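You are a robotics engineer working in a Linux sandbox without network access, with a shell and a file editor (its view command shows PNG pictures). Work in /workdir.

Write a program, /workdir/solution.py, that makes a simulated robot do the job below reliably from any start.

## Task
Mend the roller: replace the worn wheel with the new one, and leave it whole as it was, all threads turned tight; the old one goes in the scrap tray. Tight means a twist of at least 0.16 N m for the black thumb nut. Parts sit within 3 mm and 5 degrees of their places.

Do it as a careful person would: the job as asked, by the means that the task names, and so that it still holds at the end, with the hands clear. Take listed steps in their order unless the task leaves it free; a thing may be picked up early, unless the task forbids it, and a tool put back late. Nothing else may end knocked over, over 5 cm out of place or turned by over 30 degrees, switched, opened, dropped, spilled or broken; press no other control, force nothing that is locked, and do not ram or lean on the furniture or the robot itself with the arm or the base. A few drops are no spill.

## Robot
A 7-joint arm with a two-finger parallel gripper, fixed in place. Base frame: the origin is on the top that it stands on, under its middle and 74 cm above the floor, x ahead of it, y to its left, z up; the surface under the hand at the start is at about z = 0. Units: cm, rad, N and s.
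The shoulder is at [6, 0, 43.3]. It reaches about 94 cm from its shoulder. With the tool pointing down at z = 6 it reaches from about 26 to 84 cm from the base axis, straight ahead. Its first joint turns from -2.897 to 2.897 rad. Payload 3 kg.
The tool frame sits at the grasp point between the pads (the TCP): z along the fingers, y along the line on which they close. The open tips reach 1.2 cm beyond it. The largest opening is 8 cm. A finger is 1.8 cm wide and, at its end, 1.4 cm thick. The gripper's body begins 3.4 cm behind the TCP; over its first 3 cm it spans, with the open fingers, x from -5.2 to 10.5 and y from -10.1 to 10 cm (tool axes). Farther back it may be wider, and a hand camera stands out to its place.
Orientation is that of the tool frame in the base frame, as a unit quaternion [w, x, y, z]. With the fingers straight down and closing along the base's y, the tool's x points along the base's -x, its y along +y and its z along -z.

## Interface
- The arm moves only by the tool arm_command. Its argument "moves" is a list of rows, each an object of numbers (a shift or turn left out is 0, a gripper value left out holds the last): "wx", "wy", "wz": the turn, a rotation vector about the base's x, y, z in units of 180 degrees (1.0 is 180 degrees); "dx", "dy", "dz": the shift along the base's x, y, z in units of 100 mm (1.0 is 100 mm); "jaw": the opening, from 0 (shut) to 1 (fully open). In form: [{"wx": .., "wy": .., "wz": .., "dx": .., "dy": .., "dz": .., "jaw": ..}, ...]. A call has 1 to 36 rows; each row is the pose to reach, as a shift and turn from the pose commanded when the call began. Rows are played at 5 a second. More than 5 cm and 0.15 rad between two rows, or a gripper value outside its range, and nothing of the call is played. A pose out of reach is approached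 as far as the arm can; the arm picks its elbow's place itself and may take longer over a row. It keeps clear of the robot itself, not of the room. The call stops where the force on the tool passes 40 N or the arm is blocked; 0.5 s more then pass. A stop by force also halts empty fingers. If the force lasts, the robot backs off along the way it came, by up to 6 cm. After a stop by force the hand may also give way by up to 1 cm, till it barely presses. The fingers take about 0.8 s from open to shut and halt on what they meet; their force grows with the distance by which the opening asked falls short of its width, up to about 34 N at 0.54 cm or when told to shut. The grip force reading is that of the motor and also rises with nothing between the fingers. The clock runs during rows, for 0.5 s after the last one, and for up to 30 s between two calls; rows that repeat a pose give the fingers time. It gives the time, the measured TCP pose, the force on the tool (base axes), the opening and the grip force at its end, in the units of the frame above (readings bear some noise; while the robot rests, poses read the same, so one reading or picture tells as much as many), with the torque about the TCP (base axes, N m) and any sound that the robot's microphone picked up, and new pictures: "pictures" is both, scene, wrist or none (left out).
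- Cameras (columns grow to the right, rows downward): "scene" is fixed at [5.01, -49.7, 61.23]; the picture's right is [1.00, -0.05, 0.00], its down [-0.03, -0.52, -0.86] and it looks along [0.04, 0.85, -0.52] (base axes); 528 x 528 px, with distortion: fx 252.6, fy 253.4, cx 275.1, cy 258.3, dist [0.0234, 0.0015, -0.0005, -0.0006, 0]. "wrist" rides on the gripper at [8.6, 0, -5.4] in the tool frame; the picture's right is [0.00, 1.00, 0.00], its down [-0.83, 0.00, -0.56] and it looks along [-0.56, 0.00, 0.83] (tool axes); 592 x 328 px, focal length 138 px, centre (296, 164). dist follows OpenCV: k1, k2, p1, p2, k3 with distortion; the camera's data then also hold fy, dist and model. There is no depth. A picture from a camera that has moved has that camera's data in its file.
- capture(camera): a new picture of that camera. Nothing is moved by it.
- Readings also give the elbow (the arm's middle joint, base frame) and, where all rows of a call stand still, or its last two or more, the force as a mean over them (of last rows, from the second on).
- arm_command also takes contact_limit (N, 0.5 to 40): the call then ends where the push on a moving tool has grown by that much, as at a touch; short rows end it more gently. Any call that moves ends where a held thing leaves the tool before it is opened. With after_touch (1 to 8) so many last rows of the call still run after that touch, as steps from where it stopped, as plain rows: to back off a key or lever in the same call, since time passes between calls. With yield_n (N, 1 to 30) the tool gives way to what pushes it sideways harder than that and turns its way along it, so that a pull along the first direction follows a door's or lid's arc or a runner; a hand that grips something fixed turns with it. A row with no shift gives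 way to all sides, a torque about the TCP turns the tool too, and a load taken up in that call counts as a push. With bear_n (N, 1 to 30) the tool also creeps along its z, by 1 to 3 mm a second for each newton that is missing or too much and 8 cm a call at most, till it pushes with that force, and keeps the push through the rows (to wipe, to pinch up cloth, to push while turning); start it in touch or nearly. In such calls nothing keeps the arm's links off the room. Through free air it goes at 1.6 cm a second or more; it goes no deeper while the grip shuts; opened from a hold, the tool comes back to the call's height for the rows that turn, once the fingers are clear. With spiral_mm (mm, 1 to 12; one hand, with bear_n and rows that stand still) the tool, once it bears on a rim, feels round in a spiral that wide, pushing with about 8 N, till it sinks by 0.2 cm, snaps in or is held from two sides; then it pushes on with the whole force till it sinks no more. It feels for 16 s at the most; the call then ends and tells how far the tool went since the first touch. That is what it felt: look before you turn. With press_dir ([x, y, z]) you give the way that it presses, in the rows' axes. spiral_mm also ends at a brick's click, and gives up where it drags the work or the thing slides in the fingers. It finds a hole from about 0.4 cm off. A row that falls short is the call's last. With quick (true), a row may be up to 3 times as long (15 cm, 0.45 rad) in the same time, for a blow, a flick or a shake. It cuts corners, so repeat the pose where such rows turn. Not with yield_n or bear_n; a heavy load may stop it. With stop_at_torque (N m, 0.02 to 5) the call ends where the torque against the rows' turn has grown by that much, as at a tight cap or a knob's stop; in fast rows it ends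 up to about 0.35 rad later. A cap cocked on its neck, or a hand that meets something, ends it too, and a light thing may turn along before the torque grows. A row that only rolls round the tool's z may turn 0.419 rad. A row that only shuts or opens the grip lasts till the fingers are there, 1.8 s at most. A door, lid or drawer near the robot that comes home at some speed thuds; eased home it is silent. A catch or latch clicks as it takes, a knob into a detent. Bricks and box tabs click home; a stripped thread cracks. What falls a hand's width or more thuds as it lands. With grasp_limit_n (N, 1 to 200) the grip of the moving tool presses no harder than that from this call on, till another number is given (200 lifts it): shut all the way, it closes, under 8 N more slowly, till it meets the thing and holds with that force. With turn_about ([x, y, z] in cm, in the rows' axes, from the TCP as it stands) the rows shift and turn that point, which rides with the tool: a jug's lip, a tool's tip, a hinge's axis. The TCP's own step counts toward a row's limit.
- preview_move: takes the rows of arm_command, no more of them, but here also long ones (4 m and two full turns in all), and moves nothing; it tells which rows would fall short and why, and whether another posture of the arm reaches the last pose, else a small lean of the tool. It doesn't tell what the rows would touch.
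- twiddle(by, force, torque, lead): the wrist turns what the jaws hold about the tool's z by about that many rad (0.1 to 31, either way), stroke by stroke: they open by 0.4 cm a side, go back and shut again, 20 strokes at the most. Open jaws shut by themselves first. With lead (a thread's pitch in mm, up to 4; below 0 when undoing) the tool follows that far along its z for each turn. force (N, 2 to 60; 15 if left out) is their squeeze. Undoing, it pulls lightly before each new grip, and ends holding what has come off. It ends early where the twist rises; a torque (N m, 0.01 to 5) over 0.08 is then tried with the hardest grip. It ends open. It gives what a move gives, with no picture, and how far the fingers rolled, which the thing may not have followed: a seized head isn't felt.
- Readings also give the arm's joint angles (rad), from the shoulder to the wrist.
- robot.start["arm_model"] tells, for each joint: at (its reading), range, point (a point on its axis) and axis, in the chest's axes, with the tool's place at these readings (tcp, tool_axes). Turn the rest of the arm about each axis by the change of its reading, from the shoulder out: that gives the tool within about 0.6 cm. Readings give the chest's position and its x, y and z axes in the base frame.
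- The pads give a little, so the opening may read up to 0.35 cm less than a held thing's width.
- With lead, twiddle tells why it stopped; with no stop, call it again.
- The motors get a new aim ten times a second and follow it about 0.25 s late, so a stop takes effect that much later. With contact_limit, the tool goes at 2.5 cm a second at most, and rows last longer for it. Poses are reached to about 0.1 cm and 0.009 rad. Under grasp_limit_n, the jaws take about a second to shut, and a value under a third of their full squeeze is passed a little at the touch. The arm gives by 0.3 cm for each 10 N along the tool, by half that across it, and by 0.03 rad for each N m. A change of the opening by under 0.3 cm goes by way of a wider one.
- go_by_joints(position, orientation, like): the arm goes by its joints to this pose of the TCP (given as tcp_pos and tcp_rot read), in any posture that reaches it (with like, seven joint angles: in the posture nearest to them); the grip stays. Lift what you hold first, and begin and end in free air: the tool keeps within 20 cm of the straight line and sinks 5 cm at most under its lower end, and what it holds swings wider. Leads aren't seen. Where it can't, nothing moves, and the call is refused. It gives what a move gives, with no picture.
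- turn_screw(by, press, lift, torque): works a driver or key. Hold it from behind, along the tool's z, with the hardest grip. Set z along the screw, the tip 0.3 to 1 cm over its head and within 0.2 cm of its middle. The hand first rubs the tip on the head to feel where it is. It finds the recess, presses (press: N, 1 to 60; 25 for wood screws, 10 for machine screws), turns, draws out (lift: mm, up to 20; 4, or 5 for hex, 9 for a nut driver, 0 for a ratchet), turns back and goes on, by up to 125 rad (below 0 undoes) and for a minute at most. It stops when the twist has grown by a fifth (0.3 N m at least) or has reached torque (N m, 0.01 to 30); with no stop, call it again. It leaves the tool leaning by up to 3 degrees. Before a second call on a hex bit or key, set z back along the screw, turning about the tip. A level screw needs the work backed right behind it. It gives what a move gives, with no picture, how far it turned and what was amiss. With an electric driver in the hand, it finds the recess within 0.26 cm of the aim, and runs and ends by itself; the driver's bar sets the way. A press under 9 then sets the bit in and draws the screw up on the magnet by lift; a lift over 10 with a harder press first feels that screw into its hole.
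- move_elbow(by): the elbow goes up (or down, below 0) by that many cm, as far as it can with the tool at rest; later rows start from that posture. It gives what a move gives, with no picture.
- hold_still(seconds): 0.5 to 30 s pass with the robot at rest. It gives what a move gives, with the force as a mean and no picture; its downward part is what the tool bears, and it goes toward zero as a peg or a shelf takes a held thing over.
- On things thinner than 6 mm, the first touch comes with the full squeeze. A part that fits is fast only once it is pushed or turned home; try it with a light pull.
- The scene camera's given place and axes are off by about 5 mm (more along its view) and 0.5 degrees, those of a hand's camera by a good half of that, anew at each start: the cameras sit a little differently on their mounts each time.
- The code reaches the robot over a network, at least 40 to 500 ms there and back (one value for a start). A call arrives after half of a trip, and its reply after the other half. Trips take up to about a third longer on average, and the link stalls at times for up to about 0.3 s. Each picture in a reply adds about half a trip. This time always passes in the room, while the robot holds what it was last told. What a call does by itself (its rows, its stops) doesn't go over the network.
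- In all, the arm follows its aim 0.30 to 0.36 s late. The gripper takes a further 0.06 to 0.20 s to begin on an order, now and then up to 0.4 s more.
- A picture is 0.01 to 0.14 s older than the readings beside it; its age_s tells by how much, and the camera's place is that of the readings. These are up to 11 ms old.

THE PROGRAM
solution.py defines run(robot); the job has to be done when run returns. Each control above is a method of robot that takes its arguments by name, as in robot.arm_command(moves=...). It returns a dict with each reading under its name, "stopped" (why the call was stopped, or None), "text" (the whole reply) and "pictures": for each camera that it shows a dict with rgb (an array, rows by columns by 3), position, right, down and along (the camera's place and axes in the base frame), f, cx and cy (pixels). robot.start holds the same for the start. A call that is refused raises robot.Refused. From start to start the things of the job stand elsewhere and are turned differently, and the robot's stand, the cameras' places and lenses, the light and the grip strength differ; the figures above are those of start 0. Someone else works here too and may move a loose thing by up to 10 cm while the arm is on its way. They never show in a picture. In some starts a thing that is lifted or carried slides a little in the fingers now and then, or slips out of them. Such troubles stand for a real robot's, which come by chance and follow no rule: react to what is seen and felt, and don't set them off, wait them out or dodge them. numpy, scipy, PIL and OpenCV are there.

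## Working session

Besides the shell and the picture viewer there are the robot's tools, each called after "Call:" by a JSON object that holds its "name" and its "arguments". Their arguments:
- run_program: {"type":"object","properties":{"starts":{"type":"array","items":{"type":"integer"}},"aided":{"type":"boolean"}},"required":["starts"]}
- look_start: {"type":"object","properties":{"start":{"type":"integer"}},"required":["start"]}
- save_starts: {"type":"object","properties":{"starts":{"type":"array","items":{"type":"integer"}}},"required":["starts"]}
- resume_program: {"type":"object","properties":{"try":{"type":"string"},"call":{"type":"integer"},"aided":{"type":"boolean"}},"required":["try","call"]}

Start 0 reads:
clock: 0.0
tcp_pos: [46.09, 22.48, 30.55]
tcp_rot: [0.0, 0.0, 1.0, 0.0]
wrist_force: [-0.4, 0.2, 0.0]
ft_torque: [0.01, -0.01, 0.03]
finger_gap: 8.01
grip_force: 0.1
joint angles: [0.468, -0.066, 0.044, 2.51, 0.005, 0.698, 0.508]
elbow: [11.55, 3.2, 75.23]
chest position: [0.0, 0.02, 43.3]
chest axes: [[1.0, -0.0002, 0.0], [0.0002, 1.0, 0.0], [0.0, 0.0, 1.0]]
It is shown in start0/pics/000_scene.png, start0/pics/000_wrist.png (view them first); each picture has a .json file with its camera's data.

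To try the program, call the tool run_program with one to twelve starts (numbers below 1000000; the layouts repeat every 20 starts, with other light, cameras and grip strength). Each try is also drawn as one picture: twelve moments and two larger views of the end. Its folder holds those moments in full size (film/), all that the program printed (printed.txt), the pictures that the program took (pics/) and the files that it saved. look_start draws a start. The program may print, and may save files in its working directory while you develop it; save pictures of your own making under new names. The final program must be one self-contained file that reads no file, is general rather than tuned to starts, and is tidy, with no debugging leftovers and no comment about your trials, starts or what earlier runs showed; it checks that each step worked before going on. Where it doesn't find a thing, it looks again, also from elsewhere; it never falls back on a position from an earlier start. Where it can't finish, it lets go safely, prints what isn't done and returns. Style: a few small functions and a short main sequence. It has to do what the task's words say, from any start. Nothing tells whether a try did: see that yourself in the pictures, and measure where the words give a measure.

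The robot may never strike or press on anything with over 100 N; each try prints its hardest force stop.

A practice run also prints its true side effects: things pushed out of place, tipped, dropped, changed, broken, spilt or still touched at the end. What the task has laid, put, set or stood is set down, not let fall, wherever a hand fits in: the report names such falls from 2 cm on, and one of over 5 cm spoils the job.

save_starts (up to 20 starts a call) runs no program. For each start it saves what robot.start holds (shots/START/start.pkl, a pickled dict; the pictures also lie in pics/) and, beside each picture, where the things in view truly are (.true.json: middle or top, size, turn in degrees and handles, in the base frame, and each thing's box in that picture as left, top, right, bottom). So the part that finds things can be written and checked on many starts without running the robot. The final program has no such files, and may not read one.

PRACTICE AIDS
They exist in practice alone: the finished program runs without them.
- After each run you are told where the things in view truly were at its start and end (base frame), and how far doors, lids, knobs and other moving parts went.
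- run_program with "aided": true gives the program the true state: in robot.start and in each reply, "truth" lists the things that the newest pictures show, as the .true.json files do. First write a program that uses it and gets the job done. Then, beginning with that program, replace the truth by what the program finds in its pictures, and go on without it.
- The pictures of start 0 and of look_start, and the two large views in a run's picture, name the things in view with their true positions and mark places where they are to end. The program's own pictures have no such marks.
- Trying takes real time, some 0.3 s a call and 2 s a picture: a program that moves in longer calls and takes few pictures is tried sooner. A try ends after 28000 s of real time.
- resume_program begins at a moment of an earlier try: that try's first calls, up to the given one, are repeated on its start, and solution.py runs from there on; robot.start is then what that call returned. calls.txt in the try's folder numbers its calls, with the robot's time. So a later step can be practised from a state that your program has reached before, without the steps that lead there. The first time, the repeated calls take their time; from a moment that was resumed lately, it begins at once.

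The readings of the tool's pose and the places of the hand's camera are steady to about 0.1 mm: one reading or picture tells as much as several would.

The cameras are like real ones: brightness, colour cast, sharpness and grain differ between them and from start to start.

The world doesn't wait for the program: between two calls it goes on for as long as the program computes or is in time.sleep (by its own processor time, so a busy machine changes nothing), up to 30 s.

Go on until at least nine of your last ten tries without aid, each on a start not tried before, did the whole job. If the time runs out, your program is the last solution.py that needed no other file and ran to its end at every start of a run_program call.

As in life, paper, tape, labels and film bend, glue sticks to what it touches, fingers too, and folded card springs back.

```bash
cd /workdir; ls -laR . | head -50; cat start0/pics/*.json; nproc; free -g; python3 -c "import cv2, scipy, numpy, sys; print(cv2.__version__, scipy.__version__, numpy.__version__, sys.version)"
```

```text
.:
total 16
drwxr-xr-x  4 agent agent 4096 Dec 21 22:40 .
drwxr-xr-x 22 root  root  4096 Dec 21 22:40 ..
drwxr-xr-x  2 agent agent 4096 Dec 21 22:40 pics
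drwxr-xr-x  3 agent agent 4096 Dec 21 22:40 start0

./pics:
total 8
drwxr-xr-x 2 agent agent 4096 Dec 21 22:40 .
drwxr-xr-x 4 agent agent 4096 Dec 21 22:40 ..

./start0:
total 12
drwxr-xr-x 3 agent agent 4096 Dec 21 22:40 .
drwxr-xr-x 4 agent agent 4096 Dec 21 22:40 ..
drwxr-xr-x 2 agent agent 4096 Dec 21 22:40 pics

./start0/pics:
total 608
drwxr-xr-x 2 agent agent   4096 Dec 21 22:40 .
drwxr-xr-x 3 agent agent   4096 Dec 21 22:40 ..
-rw-r--r-- 1 agent agent    273 Jan  1  1970 000_scene.json
-rw-r--r-- 1 agent agent 347873 Jan  1  1970 000_scene.png
-rw-r--r-- 1 agent agent    194 Jan  1  1970 000_wrist.json
-rw-r--r-- 1 agent agent 258038 Jan  1  1970 000_wrist.png
{"position": [5.01, -49.7, 61.23], "right": [0.9988, -0.0497, 0.0], "down": [-0.0257, -0.5177, -0.8551], "along": [0.0425, 0.8541, -0.5184], "f": 252.6, "cx": 275.1, "cy": 258.3, "fy": 253.4, "dist": [0.0234, 0.0015, -0.0005, -0.0006, 0], "model": "radial", "age_s": 0.103}{"position": [37.61, 22.42, 36.01], "right": [-0.0002, 1.0, -0.0003], "down": [0.8278, 0.0004, 0.5609], "along": [0.5609, -0.0001, -0.8278], "f": 138.2, "cx": 296.0, "cy": 164.0, "age_s": 0.048}2
               total        used        free      shared  buff/cache   available
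Mem:               3           0           3           0           0           3
Swap:              0           0           0
4.12.0 1.16.1 2.3.5 3.13.15 (main, Aug  5 2026, 12:25:43) [GCC 15.3.0]
```

View /workdir/start0/pics/000_scene.png

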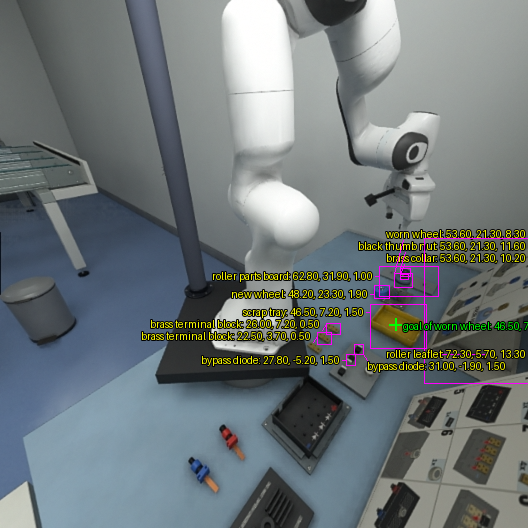

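View /workdir/start0/pics/000_wrist.png

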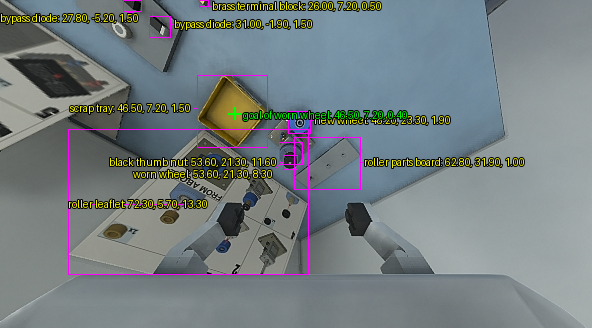

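Call:
{"name": "save_starts", "arguments": {"starts": [0,1,2,3,4,5,6,7,8,9,10,11,12,13,14,15,16,17,18,19]}}

```text
shots/0: start.pkl, pics/000_scene.true.json, pics/000_wrist.true.json
shots/1: start.pkl, pics/000_scene.true.json, pics/000_wrist.true.json
shots/2: start.pkl, pics/000_scene.true.json, pics/000_wrist.true.json
shots/3: start.pkl, pics/000_scene.true.json, pics/000_wrist.true.json
shots/4: start.pkl, pics/000_scene.true.json, pics/000_wrist.true.json
shots/5: start.pkl, pics/000_scene.true.json, pics/000_wrist.true.json
shots/6: start.pkl, pics/000_scene.true.json, pics/000_wrist.true.json
shots/7: start.pkl, pics/000_scene.true.json, pics/000_wrist.true.json
shots/8: start.pkl, pics/000_scene.true.json, pics/000_wrist.true.json
shots/9: start.pkl, pics/000_scene.true.json, pics/000_wrist.true.json
shots/10: start.pkl, pics/000_scene.true.json, pics/000_wrist.true.json
shots/11: start.pkl, pics/000_scene.true.json, pics/000_wrist.true.json
shots/12: start.pkl, pics/000_scene.true.json, pics/000_wrist.true.json
shots/13: start.pkl, pics/000_scene.true.json, pics/000_wrist.true.json
shots/14: start.pkl, pics/000_scene.true.json, pics/000_wrist.true.json
shots/15: start.pkl, pics/000_scene.true.json, pics/000_wrist.true.json
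shots/16: start.pkl, pics/000_scene.true.json, pics/000_wrist.true.json
shots/17: start.pkl, pics/000_scene.true.json, pics/000_wrist.true.json
shots/18: start.pkl, pics/000_scene.true.json, pics/000_wrist.true.json
shots/19: start.pkl, pics/000_scene.true.json, pics/000_wrist.true.json
```

```bash
cd /workdir; ls shots/0 shots/0/pics; cat shots/0/pics/000_wrist.true.json; echo; cat shots/0/pics/000_scene.true.json; echo; python3 -c "
import pickle
d=pickle.load(open('shots/0/start.pkl','rb'))
for k,v in d.items():
    if k!='pictures': print(k, ':', v)
for k,v in d['pictures'].items():
    print(k, {a:(b if a!='rgb' else b.shape) for a,b in v.items()})
"
```

```text
shots/0:
pics
start.pkl

shots/0/pics:
000_scene.json
000_scene.png
000_scene.true.json
000_wrist.json
000_wrist.png
000_wrist.true.json
{"time_s": 0.0, "things": [{"name": "new wheel", "centre": [48.2, 23.3, 1.9], "size": [5.2, 4.9, 2.6], "yaw": 1.0, "tilt": 13, "foot_top_z": [-0.2, 3.9], "box": [288, 111, 310, 133]}, {"name": "brass collar", "centre": [53.6, 21.3, 10.2], "size": [2.2, 2.1, 1.2], "yaw": -135.0, "tilt": 0, "foot_top_z": [9.6, 10.8]}, {"name": "black thumb nut", "centre": [53.6, 21.3, 11.6], "size": [3.0, 2.8, 1.4], "yaw": -135.0, "tilt": 0, "foot_top_z": [10.9, 12.3], "box": [283, 155, 297, 169]}, {"name": "worn wheel", "centre": [53.6, 21.3, 8.3], "size": [5.2, 4.9, 2.6], "yaw": -135.0, "tilt": 0, "foot_top_z": [7.0, 9.6], "box": [279, 142, 302, 164]}, {"name": "scrap tray", "top": [46.5, 7.2, 0.4], "size": [10.2, 12.2], "yaw": -135.0}, {"name": "scrap tray", "centre": [46.5, 7.2, 1.5], "size": [11.0, 13.0, 3.0], "yaw": -135.0, "tilt": 0, "foot_top_z": [0.0, 3.0], "box": [197, 75, 267, 147]}, {"name": "roller parts board", "centre": [62.8, 31.9, 1.0], "size": [8.0, 20.0, 2.0], "yaw": -135.0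, "tilt": 0, "foot_top_z": [0.0, 2.0], "box": [294, 137, 360, 189]}, {"name": "roller leaflet", "centre": [72.3, 5.7, 13.3], "size": [42.0, 19.3, 26.5], "yaw": -136.0, "tilt": 0, "foot_top_z": [0.0, 26.5], "box": [68, 129, 308, 274]}, {"name": "brass terminal block", "centre": [26.0, 7.2, 0.5], "size": [1.8, 4.0, 1.0], "yaw": -132.0, "tilt": 0, "foot_top_z": [0.0, 1.0], "box": [199, 0, 208, 6]}, {"name": "bypass diode", "centre": [31.0, -1.9, 1.5], "size": [2.3, 1.4, 1.9], "yaw": -135.0, "tilt": 0, "foot_top_z": [0.5, 2.4], "box": [149, 16, 170, 37]}, {"name": "brass terminal block", "centre": [22.5, 3.7, 0.5], "size": [1.8, 4.0, 1.0], "yaw": -137.0, "tilt": 0, "foot_top_z": [0.0, 1.0]}, {"name": "bypass diode", "centre": [27.8, -5.2, 1.5], "size": [2.3, 1.4, 1.9], "yaw": 45.0, "tilt": 0, "foot_top_z": [0.5, 2.4], "box": [123, 0, 141, 11]}]}
{"time_s": 0.0, "things": [{"name": "new wheel", "centre": [48.2, 23.3, 1.9], "size": [5.2, 4.9, 2.6], "yaw": 1.0, "tilt": 13, "foot_top_z": [-0.2, 3.9], "box": [374, 285, 389, 298]}, {"name": "brass collar", "centre": [53.6, 21.3, 10.2], "size": [2.2, 2.1, 1.2], "yaw": -135.0, "tilt": 0, "foot_top_z": [9.6, 10.8], "box": [400, 274, 408, 279]}, {"name": "black thumb nut", "centre": [53.6, 21.3, 11.6], "size": [3.0, 2.8, 1.4], "yaw": -135.0, "tilt": 0, "foot_top_z": [10.9, 12.3], "box": [400, 268, 410, 276]}, {"name": "worn wheel", "centre": [53.6, 21.3, 8.3], "size": [5.2, 4.9, 2.6], "yaw": -135.0, "tilt": 0, "foot_top_z": [7.0, 9.6], "box": [394, 273, 412, 287]}, {"name": "scrap tray", "top": [46.5, 7.2, 0.4], "size": [10.2, 12.2], "yaw": -135.0}, {"name": "scrap tray", "centre": [46.5, 7.2, 1.5], "size": [11.0, 13.0, 3.0], "yaw": -135.0, "tilt": 0, "foot_top_z": [0.0, 3.0], "box": [370, 304, 426, 348]}, {"name": "roller parts board",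 "centre": [62.8, 31.9, 1.0], "size": [8.0, 20.0, 2.0], "yaw": -135.0, "tilt": 0, "foot_top_z": [0.0, 2.0], "box": [379, 266, 438, 296]}, {"name": "roller leaflet", "centre": [72.3, 5.7, 13.3], "size": [42.0, 19.3, 26.5], "yaw": -136.0, "tilt": 0, "foot_top_z": [0.0, 26.5], "box": [424, 238, 551, 383]}, {"name": "brass terminal block", "centre": [26.0, 7.2, 0.5], "size": [1.8, 4.0, 1.0], "yaw": -132.0, "tilt": 0, "foot_top_z": [0.0, 1.0], "box": [326, 323, 340, 334]}, {"name": "bypass diode", "centre": [31.0, -1.9, 1.5], "size": [2.3, 1.4, 1.9], "yaw": -135.0, "tilt": 0, "foot_top_z": [0.5, 2.4], "box": [354, 344, 363, 354]}, {"name": "brass terminal block", "centre": [22.5, 3.7, 0.5], "size": [1.8, 4.0, 1.0], "yaw": -137.0, "tilt": 0, "foot_top_z": [0.0, 1.0], "box": [317, 332, 331, 344]}, {"name": "bypass diode", "centre": [27.8, -5.2, 1.5], "size": [2.3, 1.4, 1.9], "yaw": 45.0, "tilt": 0, "foot_top_z": [0.5, 2.4], "box": [346, 354, 355, 365]}]}
stopped : None
text : clock: 0.0
tcp_pos: [46.09, 22.48, 30.55]
tcp_rot: [0.0, 0.0, 1.0, 0.0]
wrist_force: [-0.4, 0.2, 0.0]
ft_torque: [0.01, -0.01, 0.03]
finger_gap: 8.01
grip_force: 0.1
joint angles: [0.468, -0.066, 0.044, 2.51, 0.005, 0.698, 0.508]
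elbow: [11.55, 3.2, 75.23]
chest position: [0.0, 0.02, 43.3]
chest axes: [[1.0, -0.0002, 0.0], [0.0002, 1.0, 0.0], [0.0, 0.0, 1.0]]
clock : 0.0
tcp_pos : [46.09, 22.48, 30.55]
tcp_rot : [0.0, 0.0, 1.0, 0.0]
wrist_force : [-0.4, 0.2, 0.0]
ft_torque : [0.01, -0.01, 0.03]
finger_gap : 8.01
grip_force : 0.1
joint angles : [0.468, -0.066, 0.044, 2.51, 0.005, 0.698, 0.508]
elbow : [11.55, 3.2, 75.23]
chest position : [0.0, 0.02, 43.3]
chest axes : [[1.0, -0.0002, 0.0], [0.0002, 1.0, 0.0], [0.0, 0.0, 1.0]]
arm_model : {'at': [0.46845, -0.06615, 0.04311, 2.50926, 0.00436, 0.69848, 0.50841], 'range': [[-2.86234, 2.86234], [-1.72788, 1.72788], [-2.86234, 2.86234], [0.10472, 3.03687], [-2.86234, 2.86234], [-0.57596, 3.12414], [-3.64774, 2.07694]], 'point': [[6.0, 0.0, 0.0], [6.0, 0.0, 0.0], [4.14, -0.94, 31.53], [11.31, 3.09, 32.08], [38.39, 18.21, 7.98], [38.39, 18.21, 7.98], [46.08, 22.49, -2.73]], 'axis': [[0.0, 0.0, 1.0], [-0.4515, 0.8922, 0.0], [-0.059, -0.0298, 0.9978], [-0.4895, 0.872, -0.0028], [0.5618, 0.3128, -0.7658], [-0.4865, 0.8737, 0.0], [0.0, 0.0, -1.0]], 'slides': [False, False, False, False, False, False, False], 'tcp': [46.08, 22.49, -12.73], 'tool_axes': [[-1.0, 0.0003, 0.0], [0.0003, 1.0, 0.0], [0.0, 0.0, -1.0]]}
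scene {'position': array([  5.01, -49.7 ,  61.23]), 'right': array([ 0.9988, -0.0497,  0.    ]), 'down': array([-0.0257, -0.5177, -0.8551]), 'along': array([ 0.0425,  0.8541, -0.5184]), 'f': 252.6, 'cx': 275.1, 'cy': 258.3, 'fy': 253.4, 'dist': array([ 0.0234,  0.0015, -0.0005, -0.0006,  0.    ]), 'model': 'radial', 'age_s': 0.103, 'rgb': (528, 528, 3)}
wrist {'position': array([37.61, 22.42, 36.01]), 'right': array([-2.e-04,  1.e+00, -3.e-04]), 'down': array([8.278e-01, 4.000e-04, 5.609e-01]), 'along': array([ 5.609e-01, -1.000e-04, -8.278e-01]), 'f': 138.2, 'cx': 296.0, 'cy': 164.0, 'age_s': 0.048, 'rgb': (328, 592, 3)}
```

```bash
cd /workdir; python3 -c "
import pickle, json, numpy as np
for s in range(20):
    d=pickle.load(open(f'shots/{s}/start.pkl','rb'))
    print('==',s, d['tcp_pos'], d['tcp_rot'], 'scene', d['pictures']['scene']['position'], d['pictures']['wrist']['f'], d['pictures']['wrist']['rgb'].shape)
    seen={}
    for c in ('scene','wrist'):
        for t in json.load(open(f'shots/{s}/pics/000_{c}.true.json'))['things']:
            k=(t['name'],str(t.get('centre',t.get('top'))))
            seen[k]=t
    for k,t in seen.items():
        if 'centre' in t: print('   ',t['name'],t['centre'],t['size'],t['yaw'],t.get('tilt'),t.get('foot_top_z'))
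"
```

```text
== 0 [46.09, 22.48, 30.55] [0.0, 0.0, 1.0, 0.0] scene [  5.01 -49.7   61.23] 138.2 (328, 592, 3)
    new wheel [48.2, 23.3, 1.9] [5.2, 4.9, 2.6] 1.0 13 [-0.2, 3.9]
    brass collar [53.6, 21.3, 10.2] [2.2, 2.1, 1.2] -135.0 0 [9.6, 10.8]
    black thumb nut [53.6, 21.3, 11.6] [3.0, 2.8, 1.4] -135.0 0 [10.9, 12.3]
    worn wheel [53.6, 21.3, 8.3] [5.2, 4.9, 2.6] -135.0 0 [7.0, 9.6]
    scrap tray [46.5, 7.2, 1.5] [11.0, 13.0, 3.0] -135.0 0 [0.0, 3.0]
    roller parts board [62.8, 31.9, 1.0] [8.0, 20.0, 2.0] -135.0 0 [0.0, 2.0]
    roller leaflet [72.3, 5.7, 13.3] [42.0, 19.3, 26.5] -136.0 0 [0.0, 26.5]
    brass terminal block [26.0, 7.2, 0.5] [1.8, 4.0, 1.0] -132.0 0 [0.0, 1.0]
    bypass diode [31.0, -1.9, 1.5] [2.3, 1.4, 1.9] -135.0 0 [0.5, 2.4]
    brass terminal block [22.5, 3.7, 0.5] [1.8, 4.0, 1.0] -137.0 0 [0.0, 1.0]
    bypass diode [27.8, -5.2, 1.5] [2.3, 1.4, 1.9] 45.0 0 [0.5, 2.4]
== 1 [46.27, -14.63, 36.78] [0.0, 0.0, 1.0, 0.0] scene [38.51 45.96 96.76] 138.2 (328, 592, 3)
    new wheel [71.0, 30.7, 2.1] [5.2, 4.9, 2.6] 164.0 0 [0.8, 3.4]
    brass collar [60.7, 21.3, 10.2] [2.2, 2.1, 1.2] -135.0 0 [9.6, 10.8]
    black thumb nut [60.7, 21.3, 11.6] [3.0, 2.8, 1.4] -135.0 0 [10.9, 12.3]
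    worn wheel [60.7, 21.3, 8.3] [5.2, 4.9, 2.6] -135.0 0 [7.0, 9.6]
    white breather vent [38.6, -8.9, 1.5] [2.2, 2.2, 1.9] -135.0 0 [0.5, 2.4]
    junction box leaflet [39.4, -36.5, 13.3] [42.0, 19.3, 26.5] -135.0 0 [0.0, 26.5]
    bypass diode [34.9, -5.2, 1.5] [2.3, 1.4, 1.9] 45.0 0 [0.5, 2.4]
    bypass diode [38.1, -1.9, 1.5] [2.3, 1.4, 1.9] -135.0 0 [0.5, 2.4]
    diode board [36.6, -6.9, 0.6] [13.6, 10.0, 1.2] -135.0 0 [0.0, 1.2]
    bypass diode [31.6, -8.4, 1.5] [2.3, 1.4, 1.9] -135.0 0 [0.5, 2.4]
    scrap tray [53.6, 7.2, 1.5] [11.0, 13.0, 3.0] -135.0 0 [0.0, 3.0]
    junction box housing [21.1, -18.2, 2.1] [13.2, 10.0, 3.0] -135.0 0 [0.6, 3.6]
    brass terminal block [29.6, 3.7, 0.5] [1.8, 4.0, 1.0] -137.0 0 [0.0, 1.0]
    brass terminal block [26.0, 0.1, 0.5] [1.8, 4.0, 1.0] -135.0 0 [0.0, 1.0]
    brass terminal block [33.1, 7.2, 0.5] [1.8, 4.0, 1.0] -132.0 0 [0.0, 1.0]
== 2 [27.41, 38.29, 36.34] [0.0, 0.0, 1.0, 0.0] scene [-37.76  31.32  89.3 ] 138.2 (328, 592, 3)
    new wheel [70.7, 36.3, 2.1] [5.2, 4.9, 2.6] 7.0 0 [0.8, 3.4]
    brass collar [64.2, 24.9, 10.2] [2.2, 2.1, 1.2] -135.0 0 [9.6, 10.8]
    black thumb nut [64.2, 24.9, 11.6] [3.0, 2.8, 1.4] -135.0 0 [10.9, 12.3]
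    worn wheel [64.2, 24.9, 8.3] [5.2, 4.9, 2.6] -135.0 0 [7.0, 9.6]
== 3 [46.14, 18.57, 30.99] [0.0, 0.0, 1.0, 0.0] scene [-16.21  22.39  61.47] 138.2 (328, 592, 3)
    new wheel [67.6, 44.2, 2.1] [5.2, 4.9, 2.6] -46.0 0 [0.8, 3.4]
    brass collar [53.6, 28.4, 10.2] [2.2, 2.1, 1.2] -135.0 0 [9.6, 10.8]
    black thumb nut [53.6, 28.4, 11.6] [3.0, 2.8, 1.4] -135.0 0 [10.9, 12.3]
    worn wheel [53.6, 28.4, 8.3] [5.2, 4.9, 2.6] -135.0 0 [7.0, 9.6]
    scrap tray [46.5, 14.3, 1.5] [11.0, 13.0, 3.0] -135.0 0 [0.0, 3.0]
    bypass diode [31.0, 5.2, 1.5] [2.3, 1.4, 1.9] -135.0 0 [0.5, 2.4]
    roller leaflet [74.5, 13.7, 13.3] [42.0, 19.3, 26.5] -134.0 0 [0.0, 26.5]
    brass terminal block [26.0, 14.3, 0.5] [1.8, 4.0, 1.0] -132.0 0 [0.0, 1.0]
    bypass diode [27.8, 1.9, 1.5] [2.3, 1.4, 1.9] 45.0 0 [0.5, 2.4]
    white breather vent [31.5, -1.8, 1.5] [2.2, 2.2, 1.9] -135.0 0 [0.5, 2.4]
    diode board [29.6, 0.1, 0.6] [13.6, 10.0, 1.2] -135.0 0 [0.0, 1.2]
    roller parts board [65.2, 41.1, 1.0] [8.0, 20.0, 2.0] -106.0 0 [0.0, 2.0]
== 4 [47.29, -10.79, 32.3] [0.0, 0.0, 1.0, 0.0] scene [-72.99  19.45 134.31] 138.2 (328, 592, 3)
    new wheel [44.1, 41.5, 1.3] [5.2, 4.9, 2.6] 133.0 0 [0.0, 2.6]
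    brass collar [53.6, 28.4, 10.2] [2.2, 2.1, 1.2] -135.0 0 [9.6, 10.8]
    black thumb nut [53.6, 28.4, 11.6] [3.0, 2.8, 1.4] -135.0 0 [10.9, 12.3]
    worn wheel [53.6, 28.4, 8.3] [5.2, 4.9, 2.6] -135.0 0 [7.0, 9.6]
    junction box leaflet [32.3, -29.5, 13.3] [42.0, 19.3, 26.5] -135.0 0 [0.0, 26.5]
    white breather vent [31.5, -1.8, 1.5] [2.2, 2.2, 1.9] -135.0 0 [0.5, 2.4]
    diode board [29.6, 0.1, 0.6] [13.6, 10.0, 1.2] -135.0 0 [0.0, 1.2]
    bypass diode [31.0, 5.2, 1.5] [2.3, 1.4, 1.9] -135.0 0 [0.5, 2.4]
    bypass diode [27.8, 1.9, 1.5] [2.3, 1.4, 1.9] 45.0 0 [0.5, 2.4]
    roller leaflet [69.0, 10.2, 13.3] [42.0, 19.3, 26.5] -134.0 0 [0.0, 26.5]
    scrap tray [46.5, 14.3, 1.5] [11.0, 13.0, 3.0] -135.0 0 [0.0, 3.0]
== 5 [44.01, 34.6, 33.15] [0.0, 0.0, 1.0, 0.0] scene [42.29 41.89 96.96] 138.2 (328, 592, 3)
    new wheel [77.0, 39.3, 1.8] [5.2, 4.9, 2.6] 167.0 13 [0.0, 3.7]
    black thumb nut [64.2, 24.9, 11.6] [3.0, 2.8, 1.4] -135.0 0 [10.9, 12.3]
    worn wheel [64.2, 24.9, 8.3] [5.2, 4.9, 2.6] -135.0 0 [7.0, 9.6]
    roller parts board [68.7, 36.0, 1.0] [8.0, 20.0, 2.0] -104.0 0 [0.0, 2.0]
    brass terminal block [36.6, 10.7, 0.5] [1.8, 4.0, 1.0] -132.0 0 [0.0, 1.0]
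    scrap tray [57.1, 10.7, 1.5] [11.0, 13.0, 3.0] -135.0 0 [0.0, 3.0]
    brass terminal block [33.1, 7.2, 0.5] [1.8, 4.0, 1.0] -137.0 0 [0.0, 1.0]
== 6 [45.55, -16.69, 31.93] [0.0, 0.0, 1.0, 0.0] scene [-19.53 -29.57  35.08] 138.2 (328, 592, 3)
    new wheel [57.0, 28.5, 2.1] [5.2, 4.9, 2.6] -115.0 0 [0.8, 3.4]
    brass collar [50.1, 10.7, 10.2] [2.2, 2.1, 1.2] -135.0 0 [9.6, 10.8]
    black thumb nut [50.1, 10.7, 11.6] [3.0, 2.8, 1.4] -135.0 0 [10.9, 12.3]
    worn wheel [50.1, 10.7, 8.3] [5.2, 4.9, 2.6] -135.0 0 [7.0, 9.6]
    roller leaflet [66.0, -7.3, 13.3] [42.0, 19.3, 26.5] -132.0 0 [0.0, 26.5]
    scrap tray [43.0, -3.4, 1.5] [11.0, 13.0, 3.0] -135.0 0 [0.0, 3.0]
    white breather vent [28.0, -19.5, 1.5] [2.2, 2.2, 1.9] -135.0 0 [0.5, 2.4]
    bypass diode [27.5, -12.5, 1.5] [2.3, 1.4, 1.9] -135.0 0 [0.5, 2.4]
    bypass diode [24.3, -15.8, 1.5] [2.3, 1.4, 1.9] 45.0 0 [0.5, 2.4]
    diode board [26.0, -17.5, 0.6] [13.6, 10.0, 1.2] -135.0 0 [0.0, 1.2]
    junction box leaflet [28.8, -47.1, 13.3] [42.0, 19.3, 26.5] -135.0 0 [0.0, 26.5]
== 7 [36.03, 38.59, 30.74] [0.0, 0.0, 1.0, 0.0] scene [-37.84  26.27  83.28] 138.2 (328, 592, 3)
    new wheel [74.0, 20.9, 1.9] [5.2, 4.9, 2.6] -36.0 15 [-0.1, 4.0]
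    brass collar [67.7, 21.3, 10.2] [2.2, 2.1, 1.2] -135.0 0 [9.6, 10.8]
    black thumb nut [67.7, 21.3, 11.6] [3.0, 2.8, 1.4] -135.0 0 [10.9, 12.3]
    worn wheel [67.7, 21.3, 8.3] [5.2, 4.9, 2.6] -135.0 0 [7.0, 9.6]
    brass terminal block [40.2, 7.2, 0.5] [1.8, 4.0, 1.0] -132.0 0 [0.0, 1.0]
== 8 [47.95, 7.46, 30.64] [0.0, 0.0, 1.0, 0.0] scene [-10.43  16.7   66.2 ] 138.2 (328, 592, 3)
    new wheel [74.3, 37.2, 1.3] [5.2, 4.9, 2.6] -36.0 0 [0.0, 2.6]
    brass collar [57.1, 17.8, 10.2] [2.2, 2.1, 1.2] -135.0 0 [9.6, 10.8]
    black thumb nut [57.1, 17.8, 11.6] [3.0, 2.8, 1.4] -135.0 0 [10.9, 12.3]
    worn wheel [57.1, 17.8, 8.3] [5.2, 4.9, 2.6] -135.0 0 [7.0, 9.6]
    scrap tray [50.1, 3.7, 1.5] [11.0, 13.0, 3.0] -135.0 0 [0.0, 3.0]
    bypass diode [34.6, -5.5, 1.5] [2.3, 1.4, 1.9] -135.0 0 [0.5, 2.4]
    brass terminal block [29.6, 3.7, 0.5] [1.8, 4.0, 1.0] -132.0 0 [0.0, 1.0]
    bypass diode [31.3, -8.7, 1.5] [2.3, 1.4, 1.9] 45.0 0 [0.5, 2.4]
    white breather vent [35.1, -12.5, 1.5] [2.2, 2.2, 1.9] -135.0 0 [0.5, 2.4]
    roller leaflet [78.9, 3.8, 13.3] [42.0, 19.3, 26.5] -134.0 0 [0.0, 26.5]
    diode board [33.1, -10.5, 0.6] [13.6, 10.0, 1.2] -135.0 0 [0.0, 1.2]
    roller parts board [66.3, 28.4, 1.0] [8.0, 20.0, 2.0] -135.0 0 [0.0, 2.0]
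== 9 [33.57, 29.65, 40.64] [0.0, 0.0, 1.0, 0.0] scene [ 40.34  43.2  100.33] 138.2 (328, 592, 3)
    new wheel [67.0, 44.4, 2.1] [5.2, 4.9, 2.6] -69.0 0 [0.8, 3.4]
    black thumb nut [67.7, 28.4, 11.6] [3.0, 2.8, 1.4] -135.0 0 [10.9, 12.3]
    worn wheel [67.7, 28.4, 8.3] [5.2, 4.9, 2.6] -135.0 0 [7.0, 9.6]
    brass terminal block [40.2, 14.3, 0.5] [1.8, 4.0, 1.0] -132.0 0 [0.0, 1.0]
    brass terminal block [36.6, 10.7, 0.5] [1.8, 4.0, 1.0] -137.0 0 [0.0, 1.0]
== 10 [38.7, 25.6, 35.44] [0.0, 0.0, 1.0, 0.0] scene [43.02 48.23 93.87] 138.2 (328, 592, 3)
    new wheel [68.5, 25.7, 1.9] [5.2, 4.9, 2.6] 68.0 15 [-0.1, 3.9]
    black thumb nut [53.6, 21.3, 11.6] [3.0, 2.8, 1.4] -135.0 0 [10.9, 12.3]
    worn wheel [53.6, 21.3, 8.3] [5.2, 4.9, 2.6] -135.0 0 [7.0, 9.6]
    scrap tray [46.5, 7.2, 1.5] [11.0, 13.0, 3.0] -135.0 0 [0.0, 3.0]
    roller parts board [59.4, 31.4, 1.0] [8.0, 20.0, 2.0] -121.0 0 [0.0, 2.0]
    brass terminal block [26.0, 7.2, 0.5] [1.8, 4.0, 1.0] -132.0 0 [0.0, 1.0]
    bypass diode [31.0, -1.9, 1.5] [2.3, 1.4, 1.9] -135.0 0 [0.5, 2.4]
    brass terminal block [22.5, 3.7, 0.5] [1.8, 4.0, 1.0] -137.0 0 [0.0, 1.0]
== 11 [19.55, -46.06, 33.65] [0.0, 0.0, 1.0, 0.0] scene [80.91 12.54 83.16] 138.2 (328, 592, 3)
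    new wheel [63.0, -23.7, 2.1] [5.2, 4.9, 2.6] 17.0 0 [0.8, 3.4]
    brass collar [53.0, -22.8, 10.2] [2.2, 2.1, 1.2] 180.0 0 [9.6, 10.8]
    black thumb nut [53.0, -22.8, 11.6] [3.0, 2.8, 1.4] 180.0 0 [10.9, 12.3]
    worn wheel [53.0, -22.8, 8.3] [5.2, 4.9, 2.6] -180.0 0 [7.0, 9.6]
    junction box leaflet [-3.0, -48.7, 13.3] [42.0, 19.3, 26.5] 180.0 0 [0.0, 26.5]
    white breather vent [16.0, -28.6, 1.5] [2.2, 2.2, 1.9] -180.0 0 [0.5, 2.4]
    diode board [16.0, -25.8, 0.6] [13.6, 10.0, 1.2] -180.0 0 [0.0, 1.2]
    roller leaflet [49.1, -47.1, 13.3] [42.0, 19.3, 26.5] 180.0 0 [0.0, 26.5]
    bypass diode [20.6, -23.3, 1.5] [2.3, 1.4, 1.9] -180.0 0 [0.5, 2.4]
    bypass diode [16.0, -23.3, 1.5] [2.3, 1.4, 1.9] 0.0 0 [0.5, 2.4]
    bypass diode [11.4, -23.3, 1.5] [2.3, 1.4, 1.9] -180.0 0 [0.5, 2.4]
    scrap tray [38.0, -27.8, 1.5] [11.0, 13.0, 3.0] 180.0 0 [0.0, 3.0]
== 12 [18.41, 44.9, 31.26] [0.0, 0.0, 1.0, 0.0] scene [-10.57  82.06 128.78] 138.2 (328, 592, 3)
    new wheel [20.8, 68.3, 2.1] [5.2, 4.9, 2.6] -3.0 0 [0.8, 3.4]
    black thumb nut [32.8, 53.0, 11.6] [3.0, 2.8, 1.4] -90.0 0 [10.9, 12.3]
    worn wheel [32.8, 53.0, 8.3] [5.2, 4.9, 2.6] -90.0 0 [7.0, 9.6]
    scrap tray [37.8, 38.0, 1.5] [11.0, 13.0, 3.0] -90.0 0 [0.0, 3.0]
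    roller parts board [19.5, 66.5, 1.0] [8.0, 20.0, 2.0] -59.0 0 [0.0, 2.0]
    brass terminal block [23.3, 23.5, 0.5] [1.8, 4.0, 1.0] -87.0 0 [0.0, 1.0]
    brass terminal block [23.3, 18.5, 0.5] [1.8, 4.0, 1.0] -92.0 0 [0.0, 1.0]
    bypass diode [33.3, 20.6, 1.5] [2.3, 1.4, 1.9] -90.0 0 [0.5, 2.4]
    roller leaflet [56.2, 45.1, 13.3] [42.0, 19.3, 26.5] -89.0 0 [0.0, 26.5]
    bypass diode [33.3, 16.0, 1.5] [2.3, 1.4, 1.9] 90.0 0 [0.5, 2.4]
    brass terminal block [23.3, 13.5, 0.5] [1.8, 4.0, 1.0] -90.0 0 [0.0, 1.0]
== 13 [18.71, 51.77, 34.04] [0.0, 0.0, 1.0, 0.0] scene [-18.84  31.32  75.32] 138.2 (328, 592, 3)
    new wheel [40.8, 33.1, 1.3] [5.2, 4.9, 2.6] 152.0 0 [0.0, 2.6]
    brass collar [53.6, 28.4, 10.2] [2.2, 2.1, 1.2] -135.0 0 [9.6, 10.8]
    black thumb nut [53.6, 28.4, 11.6] [3.0, 2.8, 1.4] -135.0 0 [10.9, 12.3]
    worn wheel [53.6, 28.4, 8.3] [5.2, 4.9, 2.6] -135.0 0 [7.0, 9.6]
== 14 [35.74, 31.13, 31.35] [0.0, 0.0, 1.0, 0.0] scene [44.69 52.82 96.74] 138.2 (328, 592, 3)
    new wheel [37.8, 15.2, 1.3] [5.2, 4.9, 2.6] 69.0 0 [0.0, 2.6]
    brass collar [53.6, 21.3, 10.2] [2.2, 2.1, 1.2] -135.0 0 [9.6, 10.8]
    black thumb nut [53.6, 21.3, 11.6] [3.0, 2.8, 1.4] -135.0 0 [10.9, 12.3]
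    worn wheel [53.6, 21.3, 8.3] [5.2, 4.9, 2.6] -135.0 0 [7.0, 9.6]
    brass terminal block [26.0, 7.2, 0.5] [1.8, 4.0, 1.0] -132.0 0 [0.0, 1.0]
    scrap tray [46.5, 7.2, 1.5] [11.0, 13.0, 3.0] -135.0 0 [0.0, 3.0]
    roller parts board [62.8, 31.9, 1.0] [8.0, 20.0, 2.0] -135.0 0 [0.0, 2.0]
    brass terminal block [22.5, 3.7, 0.5] [1.8, 4.0, 1.0] -137.0 0 [0.0, 1.0]
    bypass diode [31.0, -1.9, 1.5] [2.3, 1.4, 1.9] -135.0 0 [0.5, 2.4]
== 15 [41.4, -24.91, 39.88] [0.0, 0.0, 1.0, -0.001] scene [19.95 19.84 75.41] 138.2 (328, 592, 3)
    new wheel [69.1, -22.7, 1.8] [5.2, 4.9, 2.6] 38.0 13 [-0.2, 3.9]
    brass collar [63.0, -27.8, 10.2] [2.2, 2.1, 1.2] 180.0 0 [9.6, 10.8]
    black thumb nut [63.0, -27.8, 11.6] [3.0, 2.8, 1.4] 180.0 0 [10.9, 12.3]
    worn wheel [63.0, -27.8, 8.3] [5.2, 4.9, 2.6] -180.0 0 [7.0, 9.6]
    bypass diode [30.6, -28.3, 1.5] [2.3, 1.4, 1.9] -180.0 0 [0.5, 2.4]
    scrap tray [48.0, -32.8, 1.5] [11.0, 13.0, 3.0] 180.0 0 [0.0, 3.0]
    brass terminal block [33.5, -18.3, 0.5] [1.8, 4.0, 1.0] -177.0 0 [0.0, 1.0]
    bypass diode [26.0, -28.3, 1.5] [2.3, 1.4, 1.9] 0.0 0 [0.5, 2.4]
    brass terminal block [28.5, -18.3, 0.5] [1.8, 4.0, 1.0] 178.0 0 [0.0, 1.0]
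    white breather vent [26.0, -33.6, 1.5] [2.2, 2.2, 1.9] -180.0 0 [0.5, 2.4]
    diode board [26.0, -30.8, 0.6] [13.6, 10.0, 1.2] -180.0 0 [0.0, 1.2]
    bypass diode [21.4, -28.3, 1.5] [2.3, 1.4, 1.9] -180.0 0 [0.5, 2.4]
    brass terminal block [23.5, -18.3, 0.5] [1.8, 4.0, 1.0] 180.0 0 [0.0, 1.0]
== 16 [21.98, 36.7, 39.22] [0.0, 0.0, 1.0, 0.0] scene [47.96 62.04 96.07] 138.2 (328, 592, 3)
    new wheel [57.0, 39.0, 1.8] [5.2, 4.9, 2.6] -34.0 13 [-0.1, 3.8]
    brass collar [53.6, 28.4, 10.2] [2.2, 2.1, 1.2] -135.0 0 [9.6, 10.8]
    black thumb nut [53.6, 28.4, 11.6] [3.0, 2.8, 1.4] -135.0 0 [10.9, 12.3]
    worn wheel [53.6, 28.4, 8.3] [5.2, 4.9, 2.6] -135.0 0 [7.0, 9.6]
    brass terminal block [26.0, 14.3, 0.5] [1.8, 4.0, 1.0] -132.0 0 [0.0, 1.0]
== 17 [29.3, 33.8, 38.51] [0.0, 0.0, 1.0, 0.0] scene [-15.32  29.21  60.  ] 138.2 (328, 592, 3)
    new wheel [63.1, 42.0, 2.1] [5.2, 4.9, 2.6] 21.0 0 [0.8, 3.4]
    brass collar [64.2, 24.9, 10.2] [2.2, 2.1, 1.2] -135.0 0 [9.6, 10.8]
    black thumb nut [64.2, 24.9, 11.6] [3.0, 2.8, 1.4] -135.0 0 [10.9, 12.3]
    worn wheel [64.2, 24.9, 8.3] [5.2, 4.9, 2.6] -135.0 0 [7.0, 9.6]
== 18 [30.65, 27.89, 38.36] [0.0, 0.0, 1.0, 0.0] scene [42.7  38.12 99.25] 138.2 (328, 592, 3)
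    new wheel [50.9, 25.1, 1.3] [5.2, 4.9, 2.6] -80.0 0 [0.0, 2.6]
    black thumb nut [60.7, 21.3, 11.6] [3.0, 2.8, 1.4] -135.0 0 [10.9, 12.3]
    worn wheel [60.7, 21.3, 8.3] [5.2, 4.9, 2.6] -135.0 0 [7.0, 9.6]
    brass terminal block [33.1, 7.2, 0.5] [1.8, 4.0, 1.0] -132.0 0 [0.0, 1.0]
    brass terminal block [29.6, 3.7, 0.5] [1.8, 4.0, 1.0] -137.0 0 [0.0, 1.0]
== 19 [48.21, -12.57, 32.01] [0.0, 0.0, 1.0, -0.001] scene [-10.4    7.58  75.98] 138.2 (328, 592, 3)
    new wheel [58.6, 30.8, 2.1] [5.2, 4.9, 2.6] 53.0 0 [0.8, 3.4]
    brass collar [53.6, 28.4, 10.2] [2.2, 2.1, 1.2] -135.0 0 [9.6, 10.8]
    black thumb nut [53.6, 28.4, 11.6] [3.0, 2.8, 1.4] -135.0 0 [10.9, 12.3]
    worn wheel [53.6, 28.4, 8.3] [5.2, 4.9, 2.6] -135.0 0 [7.0, 9.6]
    junction box leaflet [32.3, -29.5, 13.3] [42.0, 19.3, 26.5] -135.0 0 [0.0, 26.5]
    roller leaflet [66.3, 6.7, 13.3] [42.0, 19.3, 26.5] -135.0 0 [0.0, 26.5]
    white breather vent [31.5, -1.8, 1.5] [2.2, 2.2, 1.9] -135.0 0 [0.5, 2.4]
    diode board [29.6, 0.1, 0.6] [13.6, 10.0, 1.2] -135.0 0 [0.0, 1.2]
    bypass diode [31.0, 5.2, 1.5] [2.3, 1.4, 1.9] -135.0 0 [0.5, 2.4]
    scrap tray [46.5, 14.3, 1.5] [11.0, 13.0, 3.0] -135.0 0 [0.0, 3.0]
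```

```bash
cd /workdir; mkdir -p v; python3 -c "
import pickle, json, numpy as np, cv2
ims=[];ws=[]
for s in range(20):
    d=pickle.load(open(f'shots/{s}/start.pkl','rb'))
    ims.append(d['pictures']['scene']['rgb']); ws.append(d['pictures']['wrist']['rgb'])
print([i.shape for i in ims])
ims=[cv2.resize(i,(400,400)) for i in ims]
cv2.imwrite('v/scenes.png', np.vstack([np.hstack(ims[r*5:r*5+5]) for r in range(4)])[...,::-1])
ws=[cv2.resize(i,(592,328)) for i in ws]
cv2.imwrite('v/wrists.png', np.vstack([np.hstack(ws[r*3:r*3+3]) for r in range(4)])[...,::-1])
cv2.imwrite('v/wrists2.png', np.vstack([np.hstack((ws+ws)[r*3:r*3+3]) for r in range(4,7)])[...,::-1])
"
```

```text
[(528, 528, 3), (528, 528, 3), (528, 528, 3), (528, 528, 3), (528, 528, 3), (528, 528, 3), (528, 528, 3), (528, 528, 3), (528, 528, 3), (528, 528, 3), (528, 528, 3), (528, 528, 3), (528, 528, 3), (528, 528, 3), (528, 528, 3), (528, 528, 3), (528, 528, 3), (528, 528, 3), (528, 528, 3), (528, 528, 3)]
```

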